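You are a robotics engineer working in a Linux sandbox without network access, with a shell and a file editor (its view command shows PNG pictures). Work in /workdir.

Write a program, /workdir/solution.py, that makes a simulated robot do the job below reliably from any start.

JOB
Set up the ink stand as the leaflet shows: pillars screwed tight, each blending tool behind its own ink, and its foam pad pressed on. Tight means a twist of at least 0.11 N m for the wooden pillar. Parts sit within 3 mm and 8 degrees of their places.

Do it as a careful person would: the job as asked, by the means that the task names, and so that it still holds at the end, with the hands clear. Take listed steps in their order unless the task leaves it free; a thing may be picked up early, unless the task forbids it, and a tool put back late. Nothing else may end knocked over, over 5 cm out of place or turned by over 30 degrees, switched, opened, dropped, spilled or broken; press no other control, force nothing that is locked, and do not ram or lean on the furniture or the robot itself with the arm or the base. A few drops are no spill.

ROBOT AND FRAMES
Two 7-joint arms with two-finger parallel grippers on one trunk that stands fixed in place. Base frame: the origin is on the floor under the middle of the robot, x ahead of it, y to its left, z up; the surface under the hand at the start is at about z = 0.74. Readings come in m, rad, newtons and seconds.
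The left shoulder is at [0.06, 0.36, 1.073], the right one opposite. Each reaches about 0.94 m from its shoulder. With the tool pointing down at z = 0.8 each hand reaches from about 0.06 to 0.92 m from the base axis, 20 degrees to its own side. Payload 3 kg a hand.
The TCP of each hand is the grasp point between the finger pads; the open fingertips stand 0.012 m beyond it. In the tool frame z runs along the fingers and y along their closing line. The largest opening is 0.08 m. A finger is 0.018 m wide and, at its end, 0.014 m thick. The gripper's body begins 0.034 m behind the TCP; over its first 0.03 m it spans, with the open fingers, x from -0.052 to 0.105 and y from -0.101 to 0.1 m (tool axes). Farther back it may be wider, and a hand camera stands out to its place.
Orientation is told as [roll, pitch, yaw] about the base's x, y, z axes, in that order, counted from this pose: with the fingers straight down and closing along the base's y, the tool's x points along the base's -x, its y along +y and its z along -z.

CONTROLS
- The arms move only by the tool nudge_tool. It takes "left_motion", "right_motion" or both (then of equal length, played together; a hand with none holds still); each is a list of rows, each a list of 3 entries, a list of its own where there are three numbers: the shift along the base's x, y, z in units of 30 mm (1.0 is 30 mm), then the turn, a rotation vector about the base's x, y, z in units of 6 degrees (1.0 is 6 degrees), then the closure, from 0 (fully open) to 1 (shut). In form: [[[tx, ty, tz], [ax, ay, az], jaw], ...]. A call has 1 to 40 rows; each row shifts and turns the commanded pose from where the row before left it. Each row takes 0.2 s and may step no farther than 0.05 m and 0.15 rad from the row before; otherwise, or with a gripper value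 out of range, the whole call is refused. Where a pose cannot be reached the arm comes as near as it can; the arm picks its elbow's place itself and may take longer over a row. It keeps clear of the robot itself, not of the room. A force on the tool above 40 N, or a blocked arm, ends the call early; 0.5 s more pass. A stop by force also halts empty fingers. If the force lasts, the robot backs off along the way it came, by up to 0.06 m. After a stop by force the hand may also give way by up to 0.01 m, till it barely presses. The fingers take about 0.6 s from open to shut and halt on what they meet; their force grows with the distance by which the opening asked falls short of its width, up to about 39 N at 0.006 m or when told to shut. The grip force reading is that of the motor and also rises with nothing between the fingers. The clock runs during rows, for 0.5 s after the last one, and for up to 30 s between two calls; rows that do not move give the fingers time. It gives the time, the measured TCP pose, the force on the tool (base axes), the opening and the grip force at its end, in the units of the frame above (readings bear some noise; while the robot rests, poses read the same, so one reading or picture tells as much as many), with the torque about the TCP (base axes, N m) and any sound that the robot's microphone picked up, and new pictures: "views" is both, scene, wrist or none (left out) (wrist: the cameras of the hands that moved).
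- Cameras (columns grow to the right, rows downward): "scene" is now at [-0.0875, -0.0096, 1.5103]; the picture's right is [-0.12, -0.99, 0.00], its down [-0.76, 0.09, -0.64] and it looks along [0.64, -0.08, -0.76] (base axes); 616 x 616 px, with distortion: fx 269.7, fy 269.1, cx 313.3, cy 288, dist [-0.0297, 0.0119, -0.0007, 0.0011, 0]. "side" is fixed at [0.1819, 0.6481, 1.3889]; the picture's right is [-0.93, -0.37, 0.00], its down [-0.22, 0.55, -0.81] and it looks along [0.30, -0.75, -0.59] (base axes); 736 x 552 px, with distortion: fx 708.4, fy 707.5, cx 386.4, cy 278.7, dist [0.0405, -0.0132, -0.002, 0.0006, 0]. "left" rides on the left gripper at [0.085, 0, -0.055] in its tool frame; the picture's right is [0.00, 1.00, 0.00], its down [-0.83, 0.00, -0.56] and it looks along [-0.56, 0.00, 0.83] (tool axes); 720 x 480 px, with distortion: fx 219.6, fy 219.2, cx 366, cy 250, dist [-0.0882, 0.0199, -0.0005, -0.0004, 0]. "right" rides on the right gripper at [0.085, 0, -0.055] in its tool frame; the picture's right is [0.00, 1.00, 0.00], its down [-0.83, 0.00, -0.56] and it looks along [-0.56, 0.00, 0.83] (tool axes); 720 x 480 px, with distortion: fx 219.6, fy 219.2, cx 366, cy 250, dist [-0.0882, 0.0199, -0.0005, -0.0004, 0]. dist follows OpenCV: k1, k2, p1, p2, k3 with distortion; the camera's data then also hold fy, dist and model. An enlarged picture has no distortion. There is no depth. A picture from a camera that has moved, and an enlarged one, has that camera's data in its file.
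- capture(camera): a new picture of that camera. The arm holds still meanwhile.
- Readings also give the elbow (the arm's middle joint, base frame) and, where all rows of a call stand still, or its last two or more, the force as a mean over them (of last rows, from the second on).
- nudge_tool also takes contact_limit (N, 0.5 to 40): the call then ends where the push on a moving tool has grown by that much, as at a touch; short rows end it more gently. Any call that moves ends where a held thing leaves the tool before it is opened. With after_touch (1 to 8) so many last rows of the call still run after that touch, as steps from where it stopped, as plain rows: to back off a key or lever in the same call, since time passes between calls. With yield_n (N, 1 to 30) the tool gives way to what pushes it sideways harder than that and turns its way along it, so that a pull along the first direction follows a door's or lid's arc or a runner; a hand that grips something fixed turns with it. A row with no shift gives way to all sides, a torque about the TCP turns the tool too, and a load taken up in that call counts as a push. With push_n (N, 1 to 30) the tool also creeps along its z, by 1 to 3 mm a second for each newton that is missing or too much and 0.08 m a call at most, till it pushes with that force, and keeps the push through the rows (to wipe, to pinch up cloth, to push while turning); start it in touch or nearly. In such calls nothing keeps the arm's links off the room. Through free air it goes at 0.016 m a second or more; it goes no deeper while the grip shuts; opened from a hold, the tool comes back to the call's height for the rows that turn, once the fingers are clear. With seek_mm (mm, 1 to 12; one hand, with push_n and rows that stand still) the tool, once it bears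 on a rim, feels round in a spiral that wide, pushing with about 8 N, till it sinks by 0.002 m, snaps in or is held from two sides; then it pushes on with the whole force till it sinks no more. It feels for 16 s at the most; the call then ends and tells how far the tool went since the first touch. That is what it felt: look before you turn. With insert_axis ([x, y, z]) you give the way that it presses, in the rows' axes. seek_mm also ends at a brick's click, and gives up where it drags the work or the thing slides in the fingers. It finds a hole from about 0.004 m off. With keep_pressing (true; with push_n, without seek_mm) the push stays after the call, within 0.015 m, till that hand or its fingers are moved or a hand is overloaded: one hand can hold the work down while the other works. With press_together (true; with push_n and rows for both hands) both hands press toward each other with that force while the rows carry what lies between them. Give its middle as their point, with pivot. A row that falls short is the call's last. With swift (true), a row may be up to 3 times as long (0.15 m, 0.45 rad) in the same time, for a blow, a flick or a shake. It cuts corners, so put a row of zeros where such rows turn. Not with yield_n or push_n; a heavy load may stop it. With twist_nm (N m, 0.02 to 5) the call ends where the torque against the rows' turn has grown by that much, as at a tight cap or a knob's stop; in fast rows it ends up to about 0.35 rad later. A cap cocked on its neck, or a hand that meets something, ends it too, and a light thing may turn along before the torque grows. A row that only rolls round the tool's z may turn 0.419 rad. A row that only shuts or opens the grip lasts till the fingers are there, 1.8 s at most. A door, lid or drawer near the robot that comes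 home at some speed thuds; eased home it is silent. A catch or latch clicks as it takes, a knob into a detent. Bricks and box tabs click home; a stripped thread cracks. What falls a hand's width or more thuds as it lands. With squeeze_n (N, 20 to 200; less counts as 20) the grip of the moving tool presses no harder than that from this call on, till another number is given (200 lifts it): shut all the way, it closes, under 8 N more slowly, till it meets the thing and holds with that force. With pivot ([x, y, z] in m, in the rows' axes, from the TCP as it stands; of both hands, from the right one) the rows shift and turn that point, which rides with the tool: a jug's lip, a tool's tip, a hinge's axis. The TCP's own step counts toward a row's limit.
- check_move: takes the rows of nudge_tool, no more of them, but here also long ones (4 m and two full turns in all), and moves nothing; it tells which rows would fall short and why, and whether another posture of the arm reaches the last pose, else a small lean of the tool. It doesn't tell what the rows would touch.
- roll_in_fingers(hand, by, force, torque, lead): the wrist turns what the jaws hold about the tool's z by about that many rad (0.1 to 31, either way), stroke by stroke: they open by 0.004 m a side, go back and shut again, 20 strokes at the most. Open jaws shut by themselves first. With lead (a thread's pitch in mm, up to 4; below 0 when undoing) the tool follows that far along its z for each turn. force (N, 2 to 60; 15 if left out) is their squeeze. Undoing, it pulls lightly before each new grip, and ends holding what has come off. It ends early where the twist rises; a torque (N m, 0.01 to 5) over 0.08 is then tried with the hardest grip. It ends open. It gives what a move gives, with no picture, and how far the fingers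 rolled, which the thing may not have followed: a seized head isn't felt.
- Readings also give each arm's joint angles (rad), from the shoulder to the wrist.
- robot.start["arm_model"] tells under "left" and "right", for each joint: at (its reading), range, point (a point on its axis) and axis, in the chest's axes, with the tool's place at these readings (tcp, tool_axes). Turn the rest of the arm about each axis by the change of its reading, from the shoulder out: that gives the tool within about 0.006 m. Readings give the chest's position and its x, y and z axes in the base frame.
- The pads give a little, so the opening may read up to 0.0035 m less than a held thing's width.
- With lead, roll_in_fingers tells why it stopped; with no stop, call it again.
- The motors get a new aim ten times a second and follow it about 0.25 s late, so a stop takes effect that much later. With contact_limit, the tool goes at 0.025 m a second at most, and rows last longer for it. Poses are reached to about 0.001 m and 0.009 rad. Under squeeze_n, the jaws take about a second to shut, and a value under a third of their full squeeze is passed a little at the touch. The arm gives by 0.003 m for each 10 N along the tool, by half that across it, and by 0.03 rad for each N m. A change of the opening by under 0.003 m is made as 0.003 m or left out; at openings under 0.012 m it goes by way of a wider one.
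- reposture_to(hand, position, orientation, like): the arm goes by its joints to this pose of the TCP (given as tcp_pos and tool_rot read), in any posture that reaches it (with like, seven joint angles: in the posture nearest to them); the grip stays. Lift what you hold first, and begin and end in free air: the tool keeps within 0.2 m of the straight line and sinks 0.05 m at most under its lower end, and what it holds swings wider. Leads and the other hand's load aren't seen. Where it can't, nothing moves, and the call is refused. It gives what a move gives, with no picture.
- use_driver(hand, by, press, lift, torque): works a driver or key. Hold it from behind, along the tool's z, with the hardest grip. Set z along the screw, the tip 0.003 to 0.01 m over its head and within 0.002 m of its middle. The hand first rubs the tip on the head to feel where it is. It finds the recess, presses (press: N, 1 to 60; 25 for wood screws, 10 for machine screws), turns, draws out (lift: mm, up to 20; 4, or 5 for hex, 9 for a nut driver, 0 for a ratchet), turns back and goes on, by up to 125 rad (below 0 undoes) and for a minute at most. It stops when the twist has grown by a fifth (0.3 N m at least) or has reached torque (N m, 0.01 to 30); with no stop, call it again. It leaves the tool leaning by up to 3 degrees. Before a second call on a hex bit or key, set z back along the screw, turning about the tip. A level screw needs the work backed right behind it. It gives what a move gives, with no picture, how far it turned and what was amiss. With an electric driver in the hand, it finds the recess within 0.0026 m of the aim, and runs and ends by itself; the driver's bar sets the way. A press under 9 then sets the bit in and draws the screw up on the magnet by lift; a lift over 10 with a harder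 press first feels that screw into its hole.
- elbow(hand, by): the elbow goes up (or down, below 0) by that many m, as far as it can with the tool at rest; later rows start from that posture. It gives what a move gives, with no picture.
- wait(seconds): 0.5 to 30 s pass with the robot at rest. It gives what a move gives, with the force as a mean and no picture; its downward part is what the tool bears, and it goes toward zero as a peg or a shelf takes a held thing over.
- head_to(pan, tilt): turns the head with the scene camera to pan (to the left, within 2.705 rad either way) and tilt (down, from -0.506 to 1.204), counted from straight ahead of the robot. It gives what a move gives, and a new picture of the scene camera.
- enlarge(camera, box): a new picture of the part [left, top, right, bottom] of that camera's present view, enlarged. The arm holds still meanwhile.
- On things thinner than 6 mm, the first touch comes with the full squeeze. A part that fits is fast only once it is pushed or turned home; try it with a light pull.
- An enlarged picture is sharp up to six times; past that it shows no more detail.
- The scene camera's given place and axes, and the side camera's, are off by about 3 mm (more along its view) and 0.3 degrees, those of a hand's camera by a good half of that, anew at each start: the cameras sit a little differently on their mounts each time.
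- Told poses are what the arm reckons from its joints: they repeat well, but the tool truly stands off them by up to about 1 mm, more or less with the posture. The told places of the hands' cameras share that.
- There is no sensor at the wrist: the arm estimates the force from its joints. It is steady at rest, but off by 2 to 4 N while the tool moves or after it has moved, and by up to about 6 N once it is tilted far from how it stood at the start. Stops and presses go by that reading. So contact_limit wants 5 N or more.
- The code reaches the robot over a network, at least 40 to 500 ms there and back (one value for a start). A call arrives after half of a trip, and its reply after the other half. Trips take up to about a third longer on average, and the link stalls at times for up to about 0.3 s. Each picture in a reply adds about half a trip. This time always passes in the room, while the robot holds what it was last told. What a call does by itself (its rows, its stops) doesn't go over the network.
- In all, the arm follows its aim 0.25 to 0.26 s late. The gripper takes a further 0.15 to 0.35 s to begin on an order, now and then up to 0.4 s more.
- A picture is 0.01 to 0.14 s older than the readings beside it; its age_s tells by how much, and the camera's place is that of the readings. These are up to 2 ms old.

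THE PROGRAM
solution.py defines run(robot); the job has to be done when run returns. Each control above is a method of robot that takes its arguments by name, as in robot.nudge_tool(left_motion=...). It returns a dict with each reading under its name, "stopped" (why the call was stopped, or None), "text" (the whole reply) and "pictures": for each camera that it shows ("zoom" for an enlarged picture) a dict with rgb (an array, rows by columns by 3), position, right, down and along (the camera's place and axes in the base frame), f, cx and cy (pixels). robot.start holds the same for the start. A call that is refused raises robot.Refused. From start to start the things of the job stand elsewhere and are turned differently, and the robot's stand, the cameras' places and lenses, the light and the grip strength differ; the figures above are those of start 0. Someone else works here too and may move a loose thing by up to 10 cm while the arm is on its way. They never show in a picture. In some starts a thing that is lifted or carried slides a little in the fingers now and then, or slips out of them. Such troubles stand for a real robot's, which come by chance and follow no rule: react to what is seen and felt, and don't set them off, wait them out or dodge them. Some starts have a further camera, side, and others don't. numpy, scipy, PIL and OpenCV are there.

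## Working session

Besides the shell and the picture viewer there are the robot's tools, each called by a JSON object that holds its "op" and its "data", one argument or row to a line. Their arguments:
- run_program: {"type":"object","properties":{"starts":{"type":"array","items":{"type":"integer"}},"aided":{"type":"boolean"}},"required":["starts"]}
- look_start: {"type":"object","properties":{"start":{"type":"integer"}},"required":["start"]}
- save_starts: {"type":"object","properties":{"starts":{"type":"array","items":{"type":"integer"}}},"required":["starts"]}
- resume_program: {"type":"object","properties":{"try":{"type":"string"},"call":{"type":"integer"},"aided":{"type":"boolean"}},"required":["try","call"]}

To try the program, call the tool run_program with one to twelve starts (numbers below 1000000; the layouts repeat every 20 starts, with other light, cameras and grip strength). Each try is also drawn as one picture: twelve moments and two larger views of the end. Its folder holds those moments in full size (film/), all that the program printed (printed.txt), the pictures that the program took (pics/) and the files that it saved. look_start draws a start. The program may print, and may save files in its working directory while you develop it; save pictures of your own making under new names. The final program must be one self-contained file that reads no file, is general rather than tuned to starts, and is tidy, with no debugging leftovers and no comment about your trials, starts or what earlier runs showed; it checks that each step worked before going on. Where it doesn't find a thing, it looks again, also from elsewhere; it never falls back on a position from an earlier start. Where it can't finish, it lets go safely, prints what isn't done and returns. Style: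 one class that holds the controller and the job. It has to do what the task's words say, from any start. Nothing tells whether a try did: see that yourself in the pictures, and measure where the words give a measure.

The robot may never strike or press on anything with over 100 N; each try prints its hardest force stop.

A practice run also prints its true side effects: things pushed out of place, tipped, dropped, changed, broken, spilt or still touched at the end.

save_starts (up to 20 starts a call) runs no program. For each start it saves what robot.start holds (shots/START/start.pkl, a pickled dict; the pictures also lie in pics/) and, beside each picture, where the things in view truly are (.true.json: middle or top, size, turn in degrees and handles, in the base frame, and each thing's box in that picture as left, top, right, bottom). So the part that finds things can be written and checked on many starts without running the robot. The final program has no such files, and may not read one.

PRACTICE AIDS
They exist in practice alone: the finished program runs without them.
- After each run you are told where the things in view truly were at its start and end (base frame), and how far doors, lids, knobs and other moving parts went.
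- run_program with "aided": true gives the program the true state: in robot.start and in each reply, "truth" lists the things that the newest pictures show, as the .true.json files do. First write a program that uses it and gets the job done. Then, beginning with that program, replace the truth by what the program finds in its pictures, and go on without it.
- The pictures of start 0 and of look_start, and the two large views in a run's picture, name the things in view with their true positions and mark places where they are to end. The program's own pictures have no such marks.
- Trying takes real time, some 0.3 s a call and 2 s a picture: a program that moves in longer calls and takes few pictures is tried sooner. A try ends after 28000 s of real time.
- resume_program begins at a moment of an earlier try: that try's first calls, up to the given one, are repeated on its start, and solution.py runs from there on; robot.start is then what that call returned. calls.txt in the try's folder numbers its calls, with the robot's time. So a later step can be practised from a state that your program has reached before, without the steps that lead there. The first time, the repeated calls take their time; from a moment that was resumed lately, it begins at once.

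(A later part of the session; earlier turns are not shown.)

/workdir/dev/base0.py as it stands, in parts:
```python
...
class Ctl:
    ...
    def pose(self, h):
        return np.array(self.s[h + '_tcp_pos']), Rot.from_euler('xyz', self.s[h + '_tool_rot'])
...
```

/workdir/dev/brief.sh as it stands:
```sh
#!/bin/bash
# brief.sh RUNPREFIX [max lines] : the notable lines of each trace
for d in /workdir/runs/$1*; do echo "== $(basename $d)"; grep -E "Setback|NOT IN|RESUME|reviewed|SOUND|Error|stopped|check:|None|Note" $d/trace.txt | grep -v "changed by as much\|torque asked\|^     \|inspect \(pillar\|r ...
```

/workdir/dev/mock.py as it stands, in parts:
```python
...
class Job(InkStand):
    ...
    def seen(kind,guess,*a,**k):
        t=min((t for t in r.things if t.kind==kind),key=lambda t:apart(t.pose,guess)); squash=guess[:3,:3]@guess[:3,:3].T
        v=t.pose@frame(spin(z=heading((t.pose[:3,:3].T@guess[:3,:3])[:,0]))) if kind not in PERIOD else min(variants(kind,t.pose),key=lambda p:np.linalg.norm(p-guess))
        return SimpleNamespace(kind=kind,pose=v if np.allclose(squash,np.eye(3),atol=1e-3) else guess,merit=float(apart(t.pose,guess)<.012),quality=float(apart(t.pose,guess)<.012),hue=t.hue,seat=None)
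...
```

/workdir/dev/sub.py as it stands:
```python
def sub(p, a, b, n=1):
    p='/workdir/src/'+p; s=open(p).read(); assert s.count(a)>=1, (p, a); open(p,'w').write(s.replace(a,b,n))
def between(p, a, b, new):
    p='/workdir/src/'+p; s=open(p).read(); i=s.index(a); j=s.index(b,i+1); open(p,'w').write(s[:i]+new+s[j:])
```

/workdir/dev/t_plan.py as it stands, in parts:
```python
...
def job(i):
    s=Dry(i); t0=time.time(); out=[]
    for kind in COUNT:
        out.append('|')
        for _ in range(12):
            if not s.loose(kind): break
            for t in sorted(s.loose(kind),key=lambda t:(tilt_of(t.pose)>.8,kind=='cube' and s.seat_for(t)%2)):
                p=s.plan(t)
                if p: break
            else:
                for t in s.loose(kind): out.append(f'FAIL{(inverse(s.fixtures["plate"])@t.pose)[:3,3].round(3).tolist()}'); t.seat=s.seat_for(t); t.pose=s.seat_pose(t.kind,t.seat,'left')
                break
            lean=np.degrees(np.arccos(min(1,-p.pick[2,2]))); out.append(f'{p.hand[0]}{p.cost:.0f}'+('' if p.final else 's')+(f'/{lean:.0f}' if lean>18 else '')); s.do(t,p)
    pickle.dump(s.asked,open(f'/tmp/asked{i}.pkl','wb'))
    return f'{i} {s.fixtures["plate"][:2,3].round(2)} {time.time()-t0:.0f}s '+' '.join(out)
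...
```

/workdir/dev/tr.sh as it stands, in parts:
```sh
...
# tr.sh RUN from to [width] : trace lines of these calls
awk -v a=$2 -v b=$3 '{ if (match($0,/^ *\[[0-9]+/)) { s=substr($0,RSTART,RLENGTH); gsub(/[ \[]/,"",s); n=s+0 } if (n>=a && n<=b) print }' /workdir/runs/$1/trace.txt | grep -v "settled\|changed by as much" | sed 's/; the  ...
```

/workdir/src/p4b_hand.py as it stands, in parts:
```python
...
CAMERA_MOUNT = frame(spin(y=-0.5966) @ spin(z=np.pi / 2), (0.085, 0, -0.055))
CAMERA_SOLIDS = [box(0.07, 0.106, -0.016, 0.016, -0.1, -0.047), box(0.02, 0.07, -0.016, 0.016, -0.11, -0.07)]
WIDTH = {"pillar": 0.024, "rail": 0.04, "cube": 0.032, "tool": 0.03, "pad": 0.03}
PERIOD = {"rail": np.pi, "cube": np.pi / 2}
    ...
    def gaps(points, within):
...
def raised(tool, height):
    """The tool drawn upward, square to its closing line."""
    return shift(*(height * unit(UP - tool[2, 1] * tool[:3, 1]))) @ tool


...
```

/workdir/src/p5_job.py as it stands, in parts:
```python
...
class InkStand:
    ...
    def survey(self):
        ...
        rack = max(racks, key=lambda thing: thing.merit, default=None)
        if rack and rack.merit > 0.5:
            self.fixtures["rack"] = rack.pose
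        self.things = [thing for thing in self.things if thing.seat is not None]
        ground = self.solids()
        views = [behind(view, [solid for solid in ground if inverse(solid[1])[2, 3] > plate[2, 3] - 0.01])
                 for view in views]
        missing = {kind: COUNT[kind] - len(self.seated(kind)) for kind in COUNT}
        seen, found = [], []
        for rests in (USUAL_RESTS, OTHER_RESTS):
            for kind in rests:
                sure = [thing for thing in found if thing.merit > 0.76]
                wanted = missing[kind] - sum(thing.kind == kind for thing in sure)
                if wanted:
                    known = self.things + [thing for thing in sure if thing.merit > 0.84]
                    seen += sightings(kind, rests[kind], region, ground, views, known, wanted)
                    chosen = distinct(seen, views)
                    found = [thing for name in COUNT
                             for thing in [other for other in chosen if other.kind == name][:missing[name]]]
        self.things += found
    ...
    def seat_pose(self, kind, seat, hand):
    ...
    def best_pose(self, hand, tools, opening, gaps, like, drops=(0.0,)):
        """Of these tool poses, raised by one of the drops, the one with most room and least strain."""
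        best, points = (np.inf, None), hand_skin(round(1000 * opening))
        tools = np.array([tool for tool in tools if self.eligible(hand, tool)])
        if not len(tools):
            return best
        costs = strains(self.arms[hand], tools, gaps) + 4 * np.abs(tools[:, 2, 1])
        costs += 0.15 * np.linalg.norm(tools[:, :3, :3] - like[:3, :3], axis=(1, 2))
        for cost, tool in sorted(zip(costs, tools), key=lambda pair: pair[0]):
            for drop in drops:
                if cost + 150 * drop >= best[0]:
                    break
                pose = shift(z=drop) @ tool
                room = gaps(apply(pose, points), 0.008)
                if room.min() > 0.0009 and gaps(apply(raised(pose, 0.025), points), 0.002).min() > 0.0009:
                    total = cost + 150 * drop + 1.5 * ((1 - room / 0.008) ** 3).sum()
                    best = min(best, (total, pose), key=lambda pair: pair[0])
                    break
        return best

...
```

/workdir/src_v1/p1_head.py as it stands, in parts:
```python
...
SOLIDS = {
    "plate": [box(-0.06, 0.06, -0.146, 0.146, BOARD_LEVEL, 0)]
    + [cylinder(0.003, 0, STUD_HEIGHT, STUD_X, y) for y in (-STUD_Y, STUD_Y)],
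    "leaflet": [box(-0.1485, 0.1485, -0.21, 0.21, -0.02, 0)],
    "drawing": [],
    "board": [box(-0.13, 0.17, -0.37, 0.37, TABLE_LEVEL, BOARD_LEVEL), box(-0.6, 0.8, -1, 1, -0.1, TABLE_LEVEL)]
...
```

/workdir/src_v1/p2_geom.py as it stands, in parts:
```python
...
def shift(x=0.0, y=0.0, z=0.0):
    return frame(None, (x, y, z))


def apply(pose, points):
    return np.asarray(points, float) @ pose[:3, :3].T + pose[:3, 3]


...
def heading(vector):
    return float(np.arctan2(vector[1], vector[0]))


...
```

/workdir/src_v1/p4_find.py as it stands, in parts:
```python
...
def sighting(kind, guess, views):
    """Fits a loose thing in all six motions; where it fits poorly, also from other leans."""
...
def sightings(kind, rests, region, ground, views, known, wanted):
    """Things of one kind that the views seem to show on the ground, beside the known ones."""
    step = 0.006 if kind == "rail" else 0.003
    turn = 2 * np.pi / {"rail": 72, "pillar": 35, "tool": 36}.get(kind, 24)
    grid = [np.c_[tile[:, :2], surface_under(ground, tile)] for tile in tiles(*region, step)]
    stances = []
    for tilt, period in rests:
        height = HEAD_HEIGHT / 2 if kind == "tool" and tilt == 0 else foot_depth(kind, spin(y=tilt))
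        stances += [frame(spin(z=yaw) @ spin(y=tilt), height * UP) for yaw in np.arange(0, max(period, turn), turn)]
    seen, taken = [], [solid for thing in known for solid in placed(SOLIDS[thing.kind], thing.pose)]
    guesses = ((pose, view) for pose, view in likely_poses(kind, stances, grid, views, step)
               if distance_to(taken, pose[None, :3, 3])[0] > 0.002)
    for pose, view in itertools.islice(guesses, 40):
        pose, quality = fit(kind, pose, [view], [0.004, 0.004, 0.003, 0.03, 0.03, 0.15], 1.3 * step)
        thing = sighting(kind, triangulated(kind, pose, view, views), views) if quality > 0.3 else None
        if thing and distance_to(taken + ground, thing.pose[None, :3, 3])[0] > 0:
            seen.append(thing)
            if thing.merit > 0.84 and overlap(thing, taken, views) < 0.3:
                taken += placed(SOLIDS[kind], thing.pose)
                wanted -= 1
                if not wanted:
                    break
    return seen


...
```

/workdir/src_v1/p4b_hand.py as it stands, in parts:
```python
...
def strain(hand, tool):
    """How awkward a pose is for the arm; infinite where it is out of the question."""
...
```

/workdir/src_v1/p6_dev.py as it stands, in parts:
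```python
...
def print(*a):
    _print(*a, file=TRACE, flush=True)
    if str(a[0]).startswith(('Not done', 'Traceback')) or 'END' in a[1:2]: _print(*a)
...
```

View /workdir/pics/m.png

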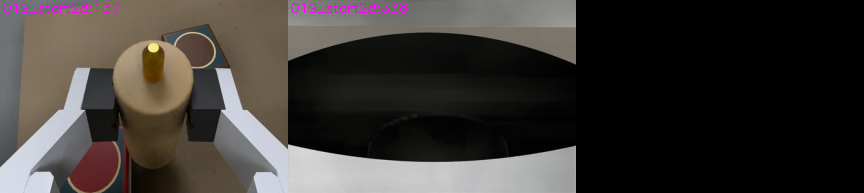

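```bash
cd /workdir; export OMP_NUM_THREADS=1
PYTHONPATH=dev python - <<'E'
from sub import *
sub('p4b_hand.py','WIDTH = {','SIGHT_LINE = np.linspace(0.25, 1, 12)[:, None] * CAMERA_MOUNT[:3, 3]\nWIDTH = {')
sub('p5_job.py','''                room = gaps(apply(pose, points), 0.008)
                if room.min() > 0.0009 and gaps(apply(raised(pose, 0.025), points), 0.002).min() > 0.0009:
                    total = cost + 150 * drop + 1.5 * ((1 - room / 0.008) ** 3).sum()
''','''                room, above = gaps(apply(pose, points), 0.008), raised(pose, 0.025)
                if room.min() > 0.0009 and gaps(apply(above, points), 0.002).min() > 0.0009:
                    blind = gaps(apply(above, SIGHT_LINE), 0.01).min() < 0.01
                    total = cost + 150 * drop + 1.5 * ((1 - room / 0.008) ** 3).sum() + 5 * blind
''')
sub('p5_job.py','the one with most room and least strain."""','the one with most room, sight and ease."""')
s=open('dev/t_plan.py').read().replace("(f'/{lean:.0f}' if lean>18 else ''))","(f'/{lean:.0f}' if lean>18 else '')+(f'@{np.degrees(heading(-p.place[:3,0])):.0f}' if kind!='pillar' and abs(heading(-p.place[:3,0]))>.1 else ''))"); open('dev/t_plan.py','w').write(s)
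E
python dev/t_plan.py $(seq 0 19)
```

```text
0 [ 0.53 -0.08] 15s | r6s/42 r3 r3s r3 | r3@90 | r2 r4/21@-180 r3 r3 r3 | l4@-45 l3@-45 l3@-45 l3@-45 l3@-45 | l3@-45 l5/20@-45 l3@-45 l3@-45 l3@-45
1 [ 0.53 -0.03] 15s | r5s/40 r3 r3s r3 | r3@90 | r3 r3 r3 r3 r5 | l4@-45 l3@-45 l3@-45 l3@-45 l3@-45 | l3@-45 l3@-45 l3@-45 l3@-45 l3@-45
2 [0.57 0.02] 13s | r4 r3 | r4@90 | r4 r3 r3 r3 r3 | l4@-45 l3@-45 l3@-45 l3@-45 l3@-45 | l3@-45 l3@-45 l3@-45 l3@-45 l3@-45
3 [0.53 0.02] 14s | r3 r4s r3 | r4@90 | r3 r4 r3 r3 r3 | l4@-45 l3@-45 l3@-45 l3@-45 l3@-45 | l4@-45 l3@-45 l3@-45 l3@-60 l3@-60
4 [0.42 0.02] 15s | r4s r3 r5s r2 | r3@90 | r2 r3 r3 r3 r3 | l3@-45 l2@-45 l2@-45 l2@-45 l2@-45 | l3@-45 l4/20@-45 l3@-45 l3@-45 l4/20@-60
5 [ 0.58 -0.08] 13s | r4 r4s/20 r3 | r3@90 | r3 r3 r3 r4/32 r3 | l4@-45 l3@-45 l3@-45 l3@-45 l3@-45 | l3@-45 l3@-45 l3@-45 l3@-45 l3@-45
6 [ 0.47 -0.08] 15s | r4s/32 r3 r3s r3 | r3@90 | r2 r3 l3 r4 r3 | l4@-45 l3@-45 l3@-45 l3@-45 l2@-45 | l3@-45 l3@-45 l5@-150 l3@-135 l3@-135
7 [ 0.43 -0.08] 15s | r3 r3s r3 | r3@90 | r3 r3 r3/24@-180 l4 l3 | l3@-45 l2@-45 l2@-45 l3@-45 l2@-45 | l3@-45 l5@-135 l5@-150 l4@-45 l3@-45
8 [ 0.42 -0.03] 16s | r4s r3 r3s r3 | r3@90 | r3/20 r3 r4s/40@-90 r3/24@180 r3 l4 | l3@-45 l2@-45 l2@-45 l3@-45 l2@-45 | l3@-45 l3@-45 l3@-45 l4@-45 l4@-45
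9 [0.52 0.02] 13s | r3 r3 | r3@90 | r3 r3 r3 r3 r3 | l4@-45 l3@-45 l3@-45 l3@-45 l3@-45 | l3@15 l3@-45 l3@-45 l3@-45 l3@-45
10 [ 0.57 -0.03] 15s | r5s r3 r4s r3 | r4@90 | r2 r3 r3 r3 r4 | l4@-45 l3@-45 l3@-45 l3@-45 l3@-45 | l3@-45 l3@-45 l3@-45 l3@-45 l3@-45
11 [ 0.53 -0.03] 15s | r3 r5s r4s r3 | r3@90 | r3 r3 l3 r3 r3 | l3@-45 l3@-45 l3@-45 l3@-45 l3@-45 | l3@-45 l3@-45 l3@-45 l3@-45 l2@-45
12 [ 0.53 -0.08] 15s | r4s r3 r5s r3 | r3@90 | r3 r3 l5 r3 r3 | l4@-45 l3@-45 l3@-45 l3@-45 l3@-45 | l3@-45 l3@-45 l3@-45 l3@-45 l3@-45
13 [ 0.43 -0.03] 15s | l5s l3 r5s r3 | r3@90 | r3 r3/45@-180 r3 r3 r3 | l3@-135 l3@-135 l2@-135 l2@-135 l2@-135 | l3@-45 l3@-45 l3@-45 l4/20@-60 l4@-45
14 [0.57 0.07] 11s | r4 r3 | r4@90 | r2 r3 l5/34 r4 r3 | l4@-45 l3@-45 l3@-45 l3@-45 l3@-45 | l3@-45 l3@-45 l3@-45 l2@-45 l3@-45
15 [0.42 0.02] 14s | r4s r3 r3s/23 r3 | r3@90 | r3 r3 r3 r3 l4 | l3@-45 l2@-45 l2@-45 l2@-45 l2@-45 | l3@-45 l3@-45 r7/20@135 r4@135 r4@135
16 [ 0.43 -0.08] 15s | r3 r4s r3 | r3@90 | r3 l4 l3 l4 l4 | l3@-45 l2@-45 l2@-45 l3@-45 l2@-45 | l3@-45 l3@-45 l3@-45 l3@-45 l4@-45
17 [ 0.58 -0.03] 15s | r5s r3 r4s r3 | r4@90 | l4 l4 r4 r3 r3 | l4@-45 l3@-45 l3@-45 l3@-45 l3@-45 | l3@-45 l3@-45 l3@-45 l3@-45 l3@-45
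18 [ 0.42 -0.08] 15s | r4s r2 r4s r3 | r3@90 | r3 l4 r4/31 l4 r3 | l3@-45 l2@-45 l3@-45 l3@-45 l2@-45 | l3@-45 l3@-45 l4@-45 l3@-45 l3@-45
19 [ 0.43 -0.03] 14s | r3 r4s r3 | r3@90 | r3 r4 r3 r5/32@180 r2 | l3@-45 l3@-45 l2@-45 l3@-45 l2@-45 | l5@-30 l5/20@-105 l5@-135 l4@-45 l4/20@-60
```

```bash
cd /workdir; python - <<'E'
import glob,re,numpy as np
for f in sorted(glob.glob('runs/01[2-9]*/trace.txt')):
    out=[]; n=0
    for l in open(f):
        m=re.match(r'\[(\d+) (\d+)s.*held (\w+) \[(.*?)\] open (\S+) change \[(.*?)\] \[(.*?)\]',l)
        if 'ADVANCE' in l: n+=1; kind=l.split()[-1]; t=l.split()[1]
        if m:
            d=np.array(eval(m[6]))
            if np.linalg.norm(d)>3.2: out.append(f'#{n} {m[2]}s {m[3]} {np.linalg.norm(d):.0f}')
        if l.startswith('Setback') and ('left the tool' in l or 'not in the fingers' in l): out.append(f'#{n} {t} {kind} OUT')
    print(f.split('/')[1],'; '.join(out))
E
```

```text
012_start0 #21 915s pad 7
012_start16 
012_start5 
012_start8 
013_start8 
014_start1 
014_start10 
014_start2 
014_start3 
014_start4 #1 70s pillar OUT
014_start6 #4 353s pillar OUT; #6 569s rail OUT; #18 938s pad 4
014_start7 
014_start9 
015_start7 
016_start11 
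016_start12 
016_start13 
016_start14 
016_start15 
016_start17 #17 860s pad 4
016_start18 
016_start19 
017_start11 
018_start15 
019_start15 #9 574s cube 4; #9 580s cube 5; #11 779s cube 9; #11 786s cube 10
019_start19 
019_start24 #8 678s cube 8; #9 721s cube 12; #9 728s cube 5
019_start28 #6 605s rail OUT; #10 938s cube 6; #14 1202s cube 3
```

```bash
cd /workdir; export OMP_NUM_THREADS=1; grep -n "SIGHT_LINE" src/*.py | cut -c1-80; PYTHONPATH=dev python - <<'E'
from sub import *
sub('p4_find.py',"thing.pose[None, :3, 3])[0] > 0:","thing.pose[None, :3, 3])[0] > SOLIDS[kind][0][2].min() - 0.004:")
sub('p5_job.py','''        seen, found = [], []
''','''        seen, found = [], []
        if missing["rail"] and not missing["pillar"]:
            seen.append(sighting("rail", shift(z=0.007) @ self.seat_pose("rail", 0, self.working), views))
''')
E
python dev/mock.py 0 8 19 && python dev/build.py
```

```text
src/p4b_hand.py:8:SIGHT_LINE = np.linspace(0.25, 1, 12)[:, None] * CAMERA_MOUNT[
src/p5_job.py:366:                    blind = gaps(apply(above, SIGHT_LINE), 0.0
8 ok 44s 405 calls 68 sweeps 579s: s s s 
19 ok 40s 370 calls 61 sweeps 537s: s 
['/workdir/src/p1_head.py', '/workdir/src/p2_geom.py', '/workdir/src/p3_vision.py', '/workdir/src/p4_find.py', '/workdir/src/p4b_hand.py', '/workdir/src/p5_job.py'] 1695 lines
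```

{"op": "run_program", "data": {
  "starts": [28,20,27,33,36,38],
  "aided": true
}}

```text
start 28: the program ran to its end; ended at 1152 s after 583 calls; force stops 0; side effects: none; picture: runs/020_start28/film.png
truly, at the start (base frame, m): five hole rail middle [0.555, -0.03, 0.764], turned -90.0 degrees; brown ink cube middle [0.489, -0.332, 0.76], turned -178.0 degrees; brown blending tool middle [0.49, 0.225, 0.793], turned -90.0 degrees; brown foam pad middle [0.405, 0.24, 0.755], turned -90.0 degrees; blue ink cube middle [0.313, -0.149, 0.76], turned -15.0 degrees; blue blending tool middle [0.55, 0.2, 0.793], turned -90.0 degrees; blue foam pad middle [0.349, 0.265, 0.755], turned -45.0 degrees; green ink cube middle [0.344, -0.372, 0.76], turned -90.0 degrees; green blending tool middle [0.55, 0.25, 0.793], turned -90.0 degrees; green foam pad middle [0.405, 0.3, 0.755], turned -90.0 degrees; red ink cube middle [0.566, -0.347, 0.76], turned 166.0 degrees; red blending tool middle [0.49, 0.275, 0.793], turned -90.0 degrees; red foam pad middle [0.335, 0.21, 0.755], turned -90.0 degrees; yellow ink cube middle [0.294, -0.413, 0.755], turned -116.0 degrees; yellow blending tool middle [0.55, 0.3, 0.793], turned -90.0 degrees; yellow foam pad middle [0.405, 0.18, 0.755], turned -90.0 degrees
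truly, at the end (base frame, m): five hole rail middle [0.455, -0.031, 0.838], turned -90.0 degrees; brown ink cube middle [0.393, 0.058, 0.771], turned 90.0 degrees; brown blending tool middle [0.454, 0.058, 0.824], turned -90.0 degrees; brown foam pad middle [0.454, 0.058, 0.863], turned -90.0 degrees; blue ink cube middle [0.393, 0.014, 0.771], turned 0.0 degrees; blue blending tool middle [0.454, 0.013, 0.824], turned -90.0 degrees; blue foam pad middle [0.454, 0.013, 0.863], turned -75.0 degrees; green ink cube middle [0.393, -0.03, 0.771], turned 90.0 degrees; green blending tool middle [0.455, -0.031, 0.824], turned -90.0 degrees; green foam pad middle [0.455, -0.031, 0.863], turned -90.0 degrees; red ink cube middle [0.393, -0.074, 0.771], turned 91.0 degrees; red blending tool middle [0.455, -0.075, 0.824], turned -91.0 degrees; red foam pad middle [0.454, -0.074, 0.863], turned -90.0 degrees; yellow ink cube middle [0.393, -0.119, 0.771], turned -90.0 degrees; yellow blending tool middle [0.454, -0.119, 0.824], turned -91.0 degrees; yellow foam pad middle [0.455, -0.119, 0.863], turned -135.0 degrees
[582 1151s cpu141] END []
[583 1151s cpu141] END true errors {'rail': [1.0], 'cube': [0.0, 0.0, 0.0, 0.0, 1.0], 'tool': [1.1, 1.5, 1.1, 1.1, 1.5], 'pad': [1.1, 1.5, 1.1, 1.1, 1.1]}

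start 20: the program ran to its end; ended at 1249 s after 638 calls; force stops 0; side effects: none; picture: runs/020_start20/film.png
truly, at the start (base frame, m): five hole rail middle [0.655, -0.08, 0.764], turned -90.0 degrees; brown ink cube middle [0.38, -0.335, 0.755], turned -170.0 degrees; brown blending tool middle [0.59, 0.175, 0.793], turned -90.0 degrees; brown foam pad middle [0.505, 0.19, 0.755], turned -90.0 degrees; blue ink cube middle [0.38, -0.217, 0.755], turned -93.0 degrees; blue blending tool middle [0.65, 0.15, 0.793], turned -90.0 degrees; blue foam pad middle [0.435, 0.22, 0.755], turned -90.0 degrees; green ink cube middle [0.567, -0.396, 0.76], turned -127.0 degrees; green blending tool middle [0.65, 0.2, 0.793], turned -90.0 degrees; green foam pad middle [0.505, 0.25, 0.755], turned -90.0 degrees; red ink cube middle [0.443, -0.263, 0.76], turned -93.0 degrees; red blending tool middle [0.59, 0.225, 0.793], turned -90.0 degrees; red foam pad middle [0.435, 0.16, 0.755], turned -90.0 degrees; yellow ink cube middle [0.399, -0.445, 0.76], turned -79.0 degrees; yellow blending tool middle [0.65, 0.25, 0.793], turned -90.0 degrees; yellow foam pad middle [0.525, 0.118, 0.755], turned 101.0 degrees
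truly, at the end (base frame, m): five hole rail middle [0.555, -0.081, 0.838], turned -90.0 degrees; brown ink cube middle [0.493, 0.008, 0.771], turned -1.0 degrees; brown blending tool middle [0.555, 0.007, 0.824], turned -90.0 degrees; brown foam pad middle [0.554, 0.008, 0.863], turned -90.0 degrees; blue ink cube middle [0.493, -0.036, 0.771], turned 91.0 degrees; blue blending tool middle [0.554, -0.037, 0.824], turned -90.0 degrees; blue foam pad middle [0.555, -0.037, 0.863], turned -90.0 degrees; green ink cube middle [0.493, -0.08, 0.771], turned 180.0 degrees; green blending tool middle [0.555, -0.081, 0.824], turned -91.0 degrees; green foam pad middle [0.555, -0.081, 0.863], turned -91.0 degrees; red ink cube middle [0.493, -0.125, 0.771], turned 180.0 degrees; red blending tool middle [0.554, -0.125, 0.824], turned -90.0 degrees; red foam pad middle [0.554, -0.124, 0.863], turned -134.0 degrees; yellow ink cube middle [0.493, -0.168, 0.771], turned -180.0 degrees; yellow blending tool middle [0.555, -0.169, 0.824], turned -90.0 degrees; yellow foam pad middle [0.555, -0.168, 0.863], turned 71.0 degrees
[637 1249s cpu196] END []
[638 1249s cpu196] END true errors {'rail': [1.0], 'cube': [0.0, 0.0, 0.0, 1.0, 0.0], 'tool': [1.1, 1.5, 1.1, 1.5, 1.1], 'pad': [1.1, 1.1, 1.1, 1.1, 0.5]}

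start 27: the program ran to its end; ended at 1132 s after 514 calls; force stops 0; side effects: none; picture: runs/020_start27/film.png
truly, at the start (base frame, m): five hole rail middle [0.555, -0.08, 0.764], turned -90.0 degrees; brown ink cube middle [0.337, -0.292, 0.76], turned 170.0 degrees; brown blending tool middle [0.49, 0.175, 0.793], turned -90.0 degrees; brown foam pad middle [0.422, 0.185, 0.755], turned 116.0 degrees; blue ink cube middle [0.324, -0.055, 0.76], turned -167.0 degrees; blue blending tool middle [0.55, 0.15, 0.793], turned -90.0 degrees; blue foam pad middle [0.335, 0.22, 0.755], turned -90.0 degrees; green ink cube middle [0.485, -0.463, 0.755], turned 90.0 degrees; green blending tool middle [0.55, 0.2, 0.793], turned -90.0 degrees; green foam pad middle [0.405, 0.25, 0.755], turned -90.0 degrees; red ink cube middle [0.299, -0.111, 0.76], turned -18.0 degrees; red blending tool middle [0.49, 0.225, 0.793], turned -90.0 degrees; red foam pad middle [0.335, 0.16, 0.755], turned -90.0 degrees; yellow ink cube middle [0.362, -0.44, 0.76], turned 57.0 degrees; yellow blending tool middle [0.55, 0.25, 0.793], turned -90.0 degrees; yellow foam pad middle [0.417, 0.117, 0.755], turned 77.0 degrees
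truly, at the end (base frame, m): five hole rail middle [0.456, -0.081, 0.838], turned -90.0 degrees; brown ink cube middle [0.394, 0.008, 0.771], turned 179.0 degrees; brown blending tool middle [0.49, 0.175, 0.793], turned -90.0 degrees; brown foam pad middle [0.422, 0.185, 0.755], turned 116.0 degrees; blue ink cube middle [0.394, -0.036, 0.771], turned -89.0 degrees; blue blending tool middle [0.55, 0.15, 0.793], turned -90.0 degrees; blue foam pad middle [0.335, 0.22, 0.755], turned -90.0 degrees; green ink cube middle [0.393, -0.08, 0.771], turned 180.0 degrees; green blending tool middle [0.55, 0.2, 0.793], turned -90.0 degrees; green foam pad middle [0.405, 0.25, 0.755], turned -90.0 degrees; red ink cube middle [0.393, -0.124, 0.771], turned 90.0 degrees; red blending tool middle [0.49, 0.225, 0.793], turned -90.0 degrees; red foam pad middle [0.335, 0.16, 0.755], turned -90.0 degrees; yellow ink cube middle [0.393, -0.168, 0.771], turned 180.0 degrees; yellow blending tool middle [0.55, 0.25, 0.793], turned -90.0 degrees; yellow foam pad middle [0.417, 0.117, 0.755], turned 77.0 degrees
Not done: 1 of 5 cubes are not in place.
Not done: 5 of 5 tools are not in place.
Not done: 5 of 5 pads are not in place.
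[513 1132s cpu552] END ['cube', 'tool', 'pad']
[514 1132s cpu552] END true errors {'rail': [1.4], 'cube': [1.0, 1.0, 0.0, 0.0, 0.0], 'tool': [173.3, 211.1, 297.2, 352.1, 429.7], 'pad': [209.7, 302.5, 350.7, 326.5, 307.0]}

start 33: the program ran to its end; ended at 1408 s after 648 calls; force stops 0; side effects: none; picture: runs/020_start33/film.png
truly, at the start (base frame, m): five hole rail middle [0.555, -0.03, 0.764], turned -90.0 degrees; brown ink cube middle [0.302, -0.23, 0.76], turned -100.0 degrees; brown blending tool middle [0.49, 0.225, 0.793], turned -90.0 degrees; brown foam pad middle [0.405, 0.24, 0.755], turned -90.0 degrees; blue ink cube middle [0.49, -0.255, 0.76], turned -153.0 degrees; blue blending tool middle [0.55, 0.2, 0.793], turned -90.0 degrees; blue foam pad middle [0.335, 0.27, 0.755], turned -90.0 degrees; green ink cube middle [0.299, -0.346, 0.76], turned 85.0 degrees; green blending tool middle [0.55, 0.25, 0.793], turned -90.0 degrees; green foam pad middle [0.405, 0.3, 0.755], turned -90.0 degrees; red ink cube middle [0.488, -0.381, 0.76], turned 145.0 degrees; red blending tool middle [0.49, 0.275, 0.793], turned -90.0 degrees; red foam pad middle [0.335, 0.21, 0.755], turned -90.0 degrees; yellow ink cube middle [0.434, -0.267, 0.76], turned -93.0 degrees; yellow blending tool middle [0.55, 0.3, 0.793], turned -90.0 degrees; yellow foam pad middle [0.405, 0.18, 0.755], turned -90.0 degrees
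truly, at the end (base frame, m): five hole rail middle [0.455, -0.029, 0.838], turned -90.0 degrees; brown ink cube middle [0.393, 0.058, 0.771], turned 90.0 degrees; brown blending tool middle [0.49, 0.225, 0.793], turned -90.0 degrees; brown foam pad middle [0.405, 0.24, 0.755], turned -90.0 degrees; blue ink cube middle [0.393, 0.014, 0.771], turned 91.0 degrees; blue blending tool middle [0.55, 0.2, 0.793], turned -90.0 degrees; blue foam pad middle [0.335, 0.27, 0.755], turned -90.0 degrees; green ink cube middle [0.393, -0.031, 0.771], turned -90.0 degrees; green blending tool middle [0.55, 0.25, 0.793], turned -90.0 degrees; green foam pad middle [0.405, 0.3, 0.755], turned -90.0 degrees; red ink cube middle [0.393, -0.075, 0.771], turned -90.0 degrees; red blending tool middle [0.49, 0.275, 0.793], turned -90.0 degrees; red foam pad middle [0.335, 0.21, 0.755], turned -90.0 degrees; yellow ink cube middle [0.393, -0.118, 0.771], turned 180.0 degrees; yellow blending tool middle [0.55, 0.3, 0.793], turned -90.0 degrees; yellow foam pad middle [0.405, 0.18, 0.755], turned -90.0 degrees
Not done: 1 of 5 cubes are not in place.
Not done: 5 of 5 tools are not in place.
Not done: 5 of 5 pads are not in place.
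[647 1407s cpu530] END ['cube', 'tool', 'pad']
[648 1407s cpu530] END true errors {'rail': [1.0], 'cube': [0.0, 0.0, 1.0, 1.0, 0.0], 'tool': [173.3, 211.1, 297.2, 352.1, 429.7], 'pad': [217.2, 302.5, 350.7, 326.5, 320.7]}

start 36: the program ran to its end; ended at 1092 s after 558 calls; force stops 0; side effects: none; picture: runs/020_start36/film.png
truly, at the start (base frame, m): five hole rail middle [0.555, -0.08, 0.764], turned -90.0 degrees; brown ink cube middle [0.315, -0.008, 0.76], turned 134.0 degrees; brown blending tool middle [0.49, 0.175, 0.793], turned -90.0 degrees; brown foam pad middle [0.405, 0.19, 0.755], turned -90.0 degrees; blue ink cube middle [0.332, -0.198, 0.76], turned 16.0 degrees; blue blending tool middle [0.55, 0.15, 0.793], turned -90.0 degrees; blue foam pad middle [0.334, 0.21, 0.755], turned -52.0 degrees; green ink cube middle [0.352, -0.44, 0.76], turned -127.0 degrees; green blending tool middle [0.55, 0.2, 0.793], turned -90.0 degrees; green foam pad middle [0.405, 0.25, 0.755], turned -90.0 degrees; red ink cube middle [0.282, -0.273, 0.756], turned -141.0 degrees; red blending tool middle [0.49, 0.225, 0.793], turned -90.0 degrees; red foam pad middle [0.335, 0.16, 0.755], turned -90.0 degrees; yellow ink cube middle [0.287, -0.062, 0.757], turned -114.0 degrees; yellow blending tool middle [0.55, 0.25, 0.793], turned -90.0 degrees; yellow foam pad middle [0.405, 0.13, 0.755], turned -90.0 degrees
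truly, at the end (base frame, m): five hole rail middle [0.455, -0.081, 0.838], turned -90.0 degrees; brown ink cube middle [0.393, 0.008, 0.771], turned 0.0 degrees; brown blending tool middle [0.454, 0.008, 0.824], turned -84.0 degrees; brown foam pad middle [0.454, 0.008, 0.863], turned -142.0 degrees; blue ink cube middle [0.393, -0.036, 0.771], turned 0.0 degrees; blue blending tool middle [0.455, -0.037, 0.824], turned -90.0 degrees; blue foam pad middle [0.455, -0.037, 0.863], turned -54.0 degrees; green ink cube middle [0.393, -0.081, 0.771], turned 91.0 degrees; green blending tool middle [0.455, -0.081, 0.824], turned -90.0 degrees; green foam pad middle [0.455, -0.08, 0.863], turned -107.0 degrees; red ink cube middle [0.394, -0.125, 0.771], turned -1.0 degrees; red blending tool middle [0.455, -0.125, 0.824], turned -91.0 degrees; red foam pad middle [0.455, -0.124, 0.863], turned -90.0 degrees; yellow ink cube middle [0.393, -0.168, 0.771], turned 90.0 degrees; yellow blending tool middle [0.455, -0.169, 0.824], turned -90.0 degrees; yellow foam pad middle [0.455, -0.168, 0.863], turned -135.0 degrees
[557 1092s cpu133] END []
[558 1092s cpu133] END true errors {'rail': [1.0], 'cube': [0.0, 0.0, 1.0, 1.4, 0.0], 'tool': [1.1, 1.1, 1.1, 1.1, 1.1], 'pad': [1.1, 1.1, 0.5, 0.5, 0.5]}

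start 38: the program ran to its end; ended at 1231 s after 582 calls; force stops 0; side effects: none; picture: runs/020_start38/film.png
truly, at the start (base frame, m): five hole rail middle [0.555, -0.08, 0.764], turned -90.0 degrees; brown ink cube middle [0.339, -0.265, 0.76], turned 109.0 degrees; brown blending tool middle [0.49, 0.175, 0.793], turned -90.0 degrees; brown foam pad middle [0.405, 0.19, 0.755], turned -90.0 degrees; blue ink cube middle [0.302, -0.329, 0.76], turned 82.0 degrees; blue blending tool middle [0.55, 0.15, 0.793], turned -90.0 degrees; blue foam pad middle [0.335, 0.22, 0.755], turned -90.0 degrees; green ink cube middle [0.457, -0.461, 0.756], turned -30.0 degrees; green blending tool middle [0.55, 0.2, 0.793], turned -90.0 degrees; green foam pad middle [0.405, 0.25, 0.755], turned -90.0 degrees; red ink cube middle [0.467, -0.283, 0.76], turned 135.0 degrees; red blending tool middle [0.49, 0.225, 0.793], turned -90.0 degrees; red foam pad middle [0.335, 0.16, 0.755], turned -90.0 degrees; yellow ink cube middle [0.299, -0.199, 0.76], turned -58.0 degrees; yellow blending tool middle [0.55, 0.25, 0.793], turned -90.0 degrees; yellow foam pad middle [0.405, 0.13, 0.755], turned -90.0 degrees
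truly, at the end (base frame, m): five hole rail middle [0.456, -0.081, 0.838], turned -90.0 degrees; brown ink cube middle [0.394, 0.008, 0.771], turned 180.0 degrees; brown blending tool middle [0.456, 0.007, 0.824], turned -89.0 degrees; brown foam pad middle [0.455, 0.008, 0.863], turned -90.0 degrees; blue ink cube middle [0.393, -0.037, 0.771], turned -179.0 degrees; blue blending tool middle [0.456, -0.037, 0.824], turned -90.0 degrees; blue foam pad middle [0.456, -0.037, 0.863], turned -90.0 degrees; green ink cube middle [0.393, -0.081, 0.771], turned -90.0 degrees; green blending tool middle [0.456, -0.082, 0.824], turned -90.0 degrees; green foam pad middle [0.456, -0.08, 0.863], turned -105.0 degrees; red ink cube middle [0.392, -0.125, 0.771], turned 90.0 degrees; red blending tool middle [0.456, -0.126, 0.824], turned -90.0 degrees; red foam pad middle [0.456, -0.125, 0.863], turned -135.0 degrees; yellow ink cube middle [0.393, -0.169, 0.771], turned 0.0 degrees; yellow blending tool middle [0.456, -0.17, 0.824], turned -90.0 degrees; yellow foam pad middle [0.456, -0.169, 0.863], turned -134.0 degrees
[581 1230s cpu143] END []
[582 1230s cpu143] END true errors {'rail': [1.4], 'cube': [1.0, 1.0, 1.0, 1.4, 1.0], 'tool': [1.5, 1.5, 2.3, 2.3, 2.3], 'pad': [0.5, 1.5, 1.1, 1.5, 1.5]}
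```

```bash
cd /workdir; dev/brief.sh 020 9; for r in 27 33; do grep -v "^     \(tool\|pad\)\|settled\|changed by" runs/020_start$r/trace.txt | grep -m1 -B9 -A6 "cube is not where\|NOT IN PLACE cube" | sed 's/, / /g' | cut -c1-190; echo; done
```

```text
== 020_start20
Setback: the pillar is not where it was
  [247] nudge_tool stopped: stopped in row 2 (right hand): it sank and bears again, or is held from two sides [0.5555, -0.2086, 0.8292] [0.291, 0.339,
[632 1240s] reviewed [(0.85, 1.0), (0.84, 1.2), (0.87, 1.4), (0.87, 1.3), (0.88, 1.3), (0.9, 1.2), (0.89, 1.1), (0.9, 1.5), (0.93, 2.1), (0.9, 1.5)]
== 020_start27
Setback: the cube is not where it was
Setback: the cube is not where it was
Setback: no cube can be found and gripped
[361 774s] plan cube 0 None
Setback: no cube can be found and gripped
[391 839s] plan cube None None
Setback: no cube can be found and gripped
Setback: no cube can be found and gripped
[449 968s] plan cube 0 None
== 020_start28
  [116] nudge_tool stopped: stopped in row 2 (right hand): it sank and bears again, or is held from two sides [0.4556, 0.0982, 0.8294] [0.857, 0.527, 
[577 1140s] reviewed [(0.86, 0.7), (0.87, 1.8), (0.88, 1.2), (0.87, 0.5), (0.83, 0.9), (0.9, 0.4), (0.91, 0.6), (0.9, 0.9), (0.92, 1.2), (0.9, 0.8)]
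== 020_start33
  [117] nudge_tool stopped: stopped in row 2 (left hand): it sank and bears again, or is held from two sides [0.456, 0.0989, 0.8444] [0.525, 0.22, 0.0
  [128] nudge_tool stopped: stopped in row 2 (left hand): it sank and bears again, or is held from two sides [0.4582, 0.0989, 0.8448] [0.504, 0.225, 0
Setback: the pillar does not go into its place
Setback: the cube does not sit well in the fingers
Setback: the cube is not where it was
[465 1007s] plan cube None None
Setback: no cube can be found and gripped
[495 1044s] plan cube None None
Setback: no cube can be found and gripped
== 020_start36
[436 912s] NOT IN PLACE pad [2.2, -1.7, -0.5] 0.0
[552 1082s] reviewed [(0.88, 0.9), (0.88, 0.6), (0.85, 0.7), (0.89, 1.4), (0.85, 0.4), (0.91, 0.9), (0.91, 0.4), (0.93, 0.8), (0.91, 1.0), (0.93, 2.0)
== 020_start38
  [119] nudge_tool stopped: stopped in row 2 (right hand): it sank and bears again, or is held from two sides [0.4563, 0.0484, 0.8285] [0.789, 0.445, 
  [165] nudge_tool stopped: stopped in row 2 (right hand): it sank and bears again, or is held from two sides [0.4548, -0.2073, 0.8291] [0.382, 0.159,
[441 992s] NOT IN PLACE pad [-0.5, 1.5, -0.4] 0.0
[576 1219s] reviewed [(0.89, 0.8), (0.95, 1.1), (0.9, 0.7), (0.92, 1.0), (0.92, 1.3), (0.94, 0.8), (0.94, 0.9), (0.94, 1.0), (0.95, 1.2), (0.94, 0.9)]
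[203 497s cpu54] IN PLACE cube [-0.2 0.3 0.2] 0.3
[203 497s cpu54] ADVANCE cube
[203 497s cpu55] plan cube 0 right cost 3.0 final True open 0.044 pick [342.1 -292.6 775.7] rpy [0.0 -17.0 169.9] place [387.0 8.1 787.3] rpy [0.0 -17.0 0.1]
[207 507s cpu55] inspect cube 0.88 22 [337.0 -292.1 760.6] tilt 0.3 yaw 80.0 | brown err [-0.0 -0.1 0.6] t0
[207 507s cpu56] plan cube 0 right cost 2.6 final True open 0.044 pick [342.5 -293.1 776.2] rpy [0.0 -17.0 170.0] place [387.0 8.1 787.3] rpy [0.0 -17.0 0.1]
[215 523s cpu56] held cube [0.71 0.91] open 0.0313 change [1.4 0.2 1.1] [-0.0 4.4 -0.1] | brown err [0.0 0.4 0.1] t4
[215 523s cpu56] seat shift [0.0 -0.4 -0.1 -0.1 0.0 -0.2] q 0.97
[221 536s cpu56] release at [392.8 7.5 780.6] tilt 0.3 yaw 90.2 [-3.0 0.0 -1.1] [0.632 0.475 0.129 2.18 0.279 0.785 -2.615]
[224 539s cpu56] inspect cube 0.03 22 [392.6 7.7 771.1] tilt 0.0 yaw 90.1 | brown err [-1.4 -0.3 0.1] t0
Setback: the cube is not where it was
[254 579s cpu120] survey [94.5 279.8 44.0]
     cube 0.91 4 [298.3 -111.4 760.1] tilt 0.3 yaw 72.1 | red err [-0.7 -0.4 0.1] t0
     cube 0.9 223 [323.4 -55.4 760.3] tilt 0.5 yaw 13.1 | blue err [-0.6 -0.4 0.3] t0
     cube 0.57 8 [397.6 4.8 795.7] tilt 94.0 yaw 151.8 | brown err [3.6 -3.2 24.7] t0
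[254 579s cpu120] ADVANCE cube
[254 579s cpu121] plan cube 0 left cost 4.7 final False open 0.044 pick [394.8 4.5 803.2] rpy [-2.3 21.0 179.6] place [361.0 120.2 773.2] rpy [0.0 25.0 180.0]

[391 868s cpu116] IN PLACE cube [-0.1 0.3 0.3] 0.1
[391 868s cpu116] ADVANCE cube
[391 868s cpu116] plan cube 3 right cost 2.6 final True open 0.044 pick [486.0 -384.7 776.2] rpy [0.0 -11.0 55.0] place [388.2 -74.1 796.2] rpy [0.0 -11.0 0.2]
[395 875s cpu116] inspect cube 0.91 0 [488.1 -380.7 759.9] tilt 0.4 yaw 55.1 | red err [0.1 0.3 -0.1] t0
[395 875s cpu117] plan cube 3 right cost 2.4 final True open 0.044 pick [485.4 -384.6 776.2] rpy [0.0 -11.0 55.1] place [388.2 -74.1 796.2] rpy [0.0 -11.0 0.2]
[403 890s cpu117] held cube [0.77 0.88] open 0.0315 change [0.7 0.2 0.6] [-0.2 3.6 -0.4] | red err [0.0 0.3 0.1] t4
[403 890s cpu117] seat shift [-0.2 0.3 0.0 -0.1 0.0 1.8] q 0.9
[412 905s cpu117] release at [393.1 -73.4 779.9] tilt 0.3 yaw -179.6 [-0.2 2.2 0.8] [0.574 0.34 0.093 2.428 0.232 0.588 -2.691]
[415 908s cpu117] inspect cube 0.0 0 [392.7 -73.7 770.9] tilt 0.0 yaw -179.7 | red err [-0.3 1.3 -0.1] t0
Setback: the cube is not where it was
[445 945s cpu185] survey [94.9 278.7 44.0]
     cube 0.88 222 [489.8 -254.6 761.3] tilt 1.9 yaw 26.8 | blue err [-0.2 0.4 1.3] t0
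     cube 0.59 47 [309.9 -25.1 764.5] tilt 93.2 yaw 176.4 | green err [-83.1 5.9 -6.5] t0
[445 945s cpu185] ADVANCE cube
[445 945s cpu186] plan cube 1 right cost 3.4 final True open 0.044 pick [491.9 -258.8 777.2] rpy [0.0 -11.0 116.8] place [387.8 13.9 796.2] rpy [0.0 -11.0 0.2]
[452 985s cpu186] inspect cube 0.93 222 [489.6 -254.7 760.2] tilt 0.3 yaw 26.7 | blue err [-0.4 0.3 0.2] t0
```

```bash
cd /workdir; awk '/ADVANCE/{n++} n>=1' runs/020_start33/trace.txt | grep -v "^     " | head -42 | sed 's/, / /g; s/ cpu[0-9]*//; s/the force on the tool changed by as much as was asked/CONTACT/' | cut -c1-190; grep -B4 -A2 "does not sit" runs/020_start33/trace.txt | sed 's/, / /g' | cut -c1-190; grep -h "held cube" runs/020*/trace.txt | grep -o "t[0-9]*$" | sort | uniq -c | tr '\n' ' '; echo; grep -h "held cube" runs/01[46]*/trace.txt | grep -o "t[0-9]*$" | sort | uniq -c | tr '\n' ' '
```

```text
[74 92s] ADVANCE pillar
[74 92s] plan pillar 0 left cost 4.4 final False open 0.036 pick [532.6 -326.5 768.2] rpy [0.0 -22.3 -61.6] place [442.3 -112.7 821.2] rpy [0.0 68.0 -135.0]
[80 131s] inspect pillar 0.9 None [542.8 -344.8 762.8] tilt 89.9 yaw 117.9 
[80 131s] plan pillar 0 left cost 4.6 final False open 0.036 pick [533.6 -327.4 767.0] rpy [0.0 -21.9 -62.0] place [442.3 -112.7 821.2] rpy [0.0 68.0 -135.0]
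[90 146s] held pillar [0.95 0.96] open 0.0225 change [-0.4 0.4 0.3] [0.1 -0.2 0.1] 
[92 149s] release at [445.8 -109.3 801.4] tilt 0.2 yaw 44.9 [-1.4 -1.6 0.4] [1.37 0.881 -0.237 1.618 -0.892 1.391 -0.672]
[94 152s] ADVANCE pillar
[94 152s] plan pillar 0 left cost 3.0 final True open 0.036 pick [445.8 -109.3 825.9] rpy [0.0 0.0 -135.0] place [454.2 98.1 825.4] rpy [-0.0 0.0 -135.0]
[100 160s] inspect pillar 0.98 None [445.4 -109.3 800.4] tilt 0.1 yaw 44.9 
[100 160s] plan pillar 0 left cost 2.7 final True open 0.036 pick [445.4 -109.3 825.5] rpy [0.0 0.0 -135.0] place [454.2 98.1 825.4] rpy [-0.0 0.0 -135.0]
[108 171s] held pillar [0.7  0.85] open 0.0217 change [0.0 -0.1 1.9] [0.1 3.7 -0.0] 
[108 171s] seat shift [-0.1 -0.2 0.1 0.0 0.0 0.8] q 1.0
[115 179s] settled 6 [0.8 0.3 -0.2 3.6 4.4 -5.6]
  [116] nudge_tool stopped: stopped in row 1 (left hand): CONTACT
  [117] nudge_tool stopped: stopped in row 2 (left hand): it sank and bears again or is held from two sides [0.456 0.0989 0.8444] [0.525 0.22 0.051 2.478 0.11 0.457 -1.876] [1.4 -0.3 0.1]
  [117] pushed [0.456 0.0989 0.8444] [1.4 -0.3 0.1] [0.03 0.4 7.58]
[119 188s] held pillar [0.83 0.85] open 0.0216 change [-0.6 0.2 -0.3] [-0.2 -0.0 0.0] 
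[119 188s] seat shift [-0.4 -1.0 0.1 -0.0 -0.0 1.5] q 0.95
[126 195s] settled 6 [0.1 -0.4 0.0 0.2 1.8 1.4]
  [127] nudge_tool stopped: stopped in row 1 (left hand): CONTACT
  [128] nudge_tool stopped: stopped in row 2 (left hand): it sank and bears again or is held from two sides [0.4582 0.0989 0.8448] [0.504 0.225 0.066 2.461 0.105 0.483 -1.85] [-1.6 0.7 0.9]
  [128] pushed [0.4582 0.0989 0.8448] [-1.6 0.7 0.9] [0.6 -0.44 7.31]
[130 211s] held pillar [0.84 0.84] open 0.0213 change [-0.4 0.2 0.4] [-0.0 -0.1 -0.0] 
[130 211s] seat shift [0.4 -0.7 0.0 0.1 0.0 1.2] q 0.96
[137 219s] settled 6 [0.2 -0.2 -0.3 1.8 -1.3 -0.6]
  [138] nudge_tool stopped: stopped in row 1 (left hand): CONTACT
  [139] pushed [0.4566 0.1009 0.8444] [0.9 -1.9 8.0] [-0.61 1.61 7.55]
Setback: the pillar does not go into its place
[145 243s] held pillar [0.7  0.79] open 0.0213 change [0.1 0.1 -0.7] [-0.1 -2.4 0.0] 
  [147] nudge_tool stopped: stopped in row 2 (left hand): CONTACT
[147 246s] release at [445.8 -109.7 814.0] tilt 0.2 yaw 45.3 [1.1 -0.1 1.3] [0.831 0.51 0.047 2.0 -0.003 0.632 -1.475]
[179 284s] survey [95.4 278.8 44.0]
[179 284s] ADVANCE pillar
[179 284s] plan pillar 0 right cost 2.4 final True open 0.036 pick [446.4 -108.8 825.5] rpy [0.0 0.0 0.0] place [454.2 98.1 825.4] rpy [0.0 -0.0 15.0]
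[183 319s] inspect pillar 0.93 None [446.3 -108.3 799.3] tilt 2.0 yaw 0.0 
[183 319s] plan pillar 0 right cost 2.3 final True open 0.036 pick [446.3 -108.3 825.5] rpy [0.0 0.0 0.0] place [454.2 98.1 825.4] rpy [0.0 -0.0 15.0]
[192 333s] held pillar [0.95 0.95] open 0.0237 change [-0.0 0.2 -0.6] [0.0 -0.1 0.0] 
[192 333s] seat shift [0.3 0.5 -0.0 -0.0 0.0 0.4] q 0.99
[194 336s] settled 1 [-0.3 -0.0 -0.1 0.5 0.5 -2.8]
[195 337s] release at [455.1 99.1 804.2] tilt 0.2 yaw 15.3 [0.6 0.6 5.2] [0.857 0.527 0.003 2.004 0.002 0.614 0.592]
  [198] rolled {'fingers rolled': 17.453 'strokes': 7} [0.4547 0.0977 0.8248] [0.02 -0.09 -0.15]
  [199] roll_in_fingers stopped: the twist at the wrist rose to the torque asked for
[292 707s cpu97] plan cube 2 right cost 4.4 final True open 0.044 pick [305.1 -347.3 776.0] rpy [0.0 -17.0 175.2] place [398.4 -30.1 793.0] rpy [-0.0 -17.0 -179.8]
[298 718s cpu97] inspect cube 0.89 122 [299.0 -346.2 760.3] tilt 0.2 yaw -5.0 | green err [0.0 -0.2 0.3] t0
[298 718s cpu98] plan cube 2 right cost 4.0 final True open 0.044 pick [304.6 -346.6 776.0] rpy [0.0 -17.0 175.0] place [398.4 -30.1 793.0] rpy [-0.0 -17.0 -179.8]
[307 732s cpu99] held cube [0.09 0.16] open 0.0315 change [0.0 0.0 0.0] [0.0 0.0 -0.0] | yellow err [-135.0 -79.2 0.3] t0
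Setback: the cube does not sit well in the fingers
[312 739s cpu99] held cube [0.84 0.85] open 0.0315 change [0.0 0.3 -0.3] [-0.0 -0.1 -0.2] | green err [0.3 -0.7 0.6] t0
  [314] nudge_tool stopped: stopped in row 3 (right hand): the force on the tool changed by as much as was asked
     24 t0       4 t1       1 t2       2 t3       2 t4 
     68 t0      10 t1       3 t2       1 t23       1 t4       1 t5 
```

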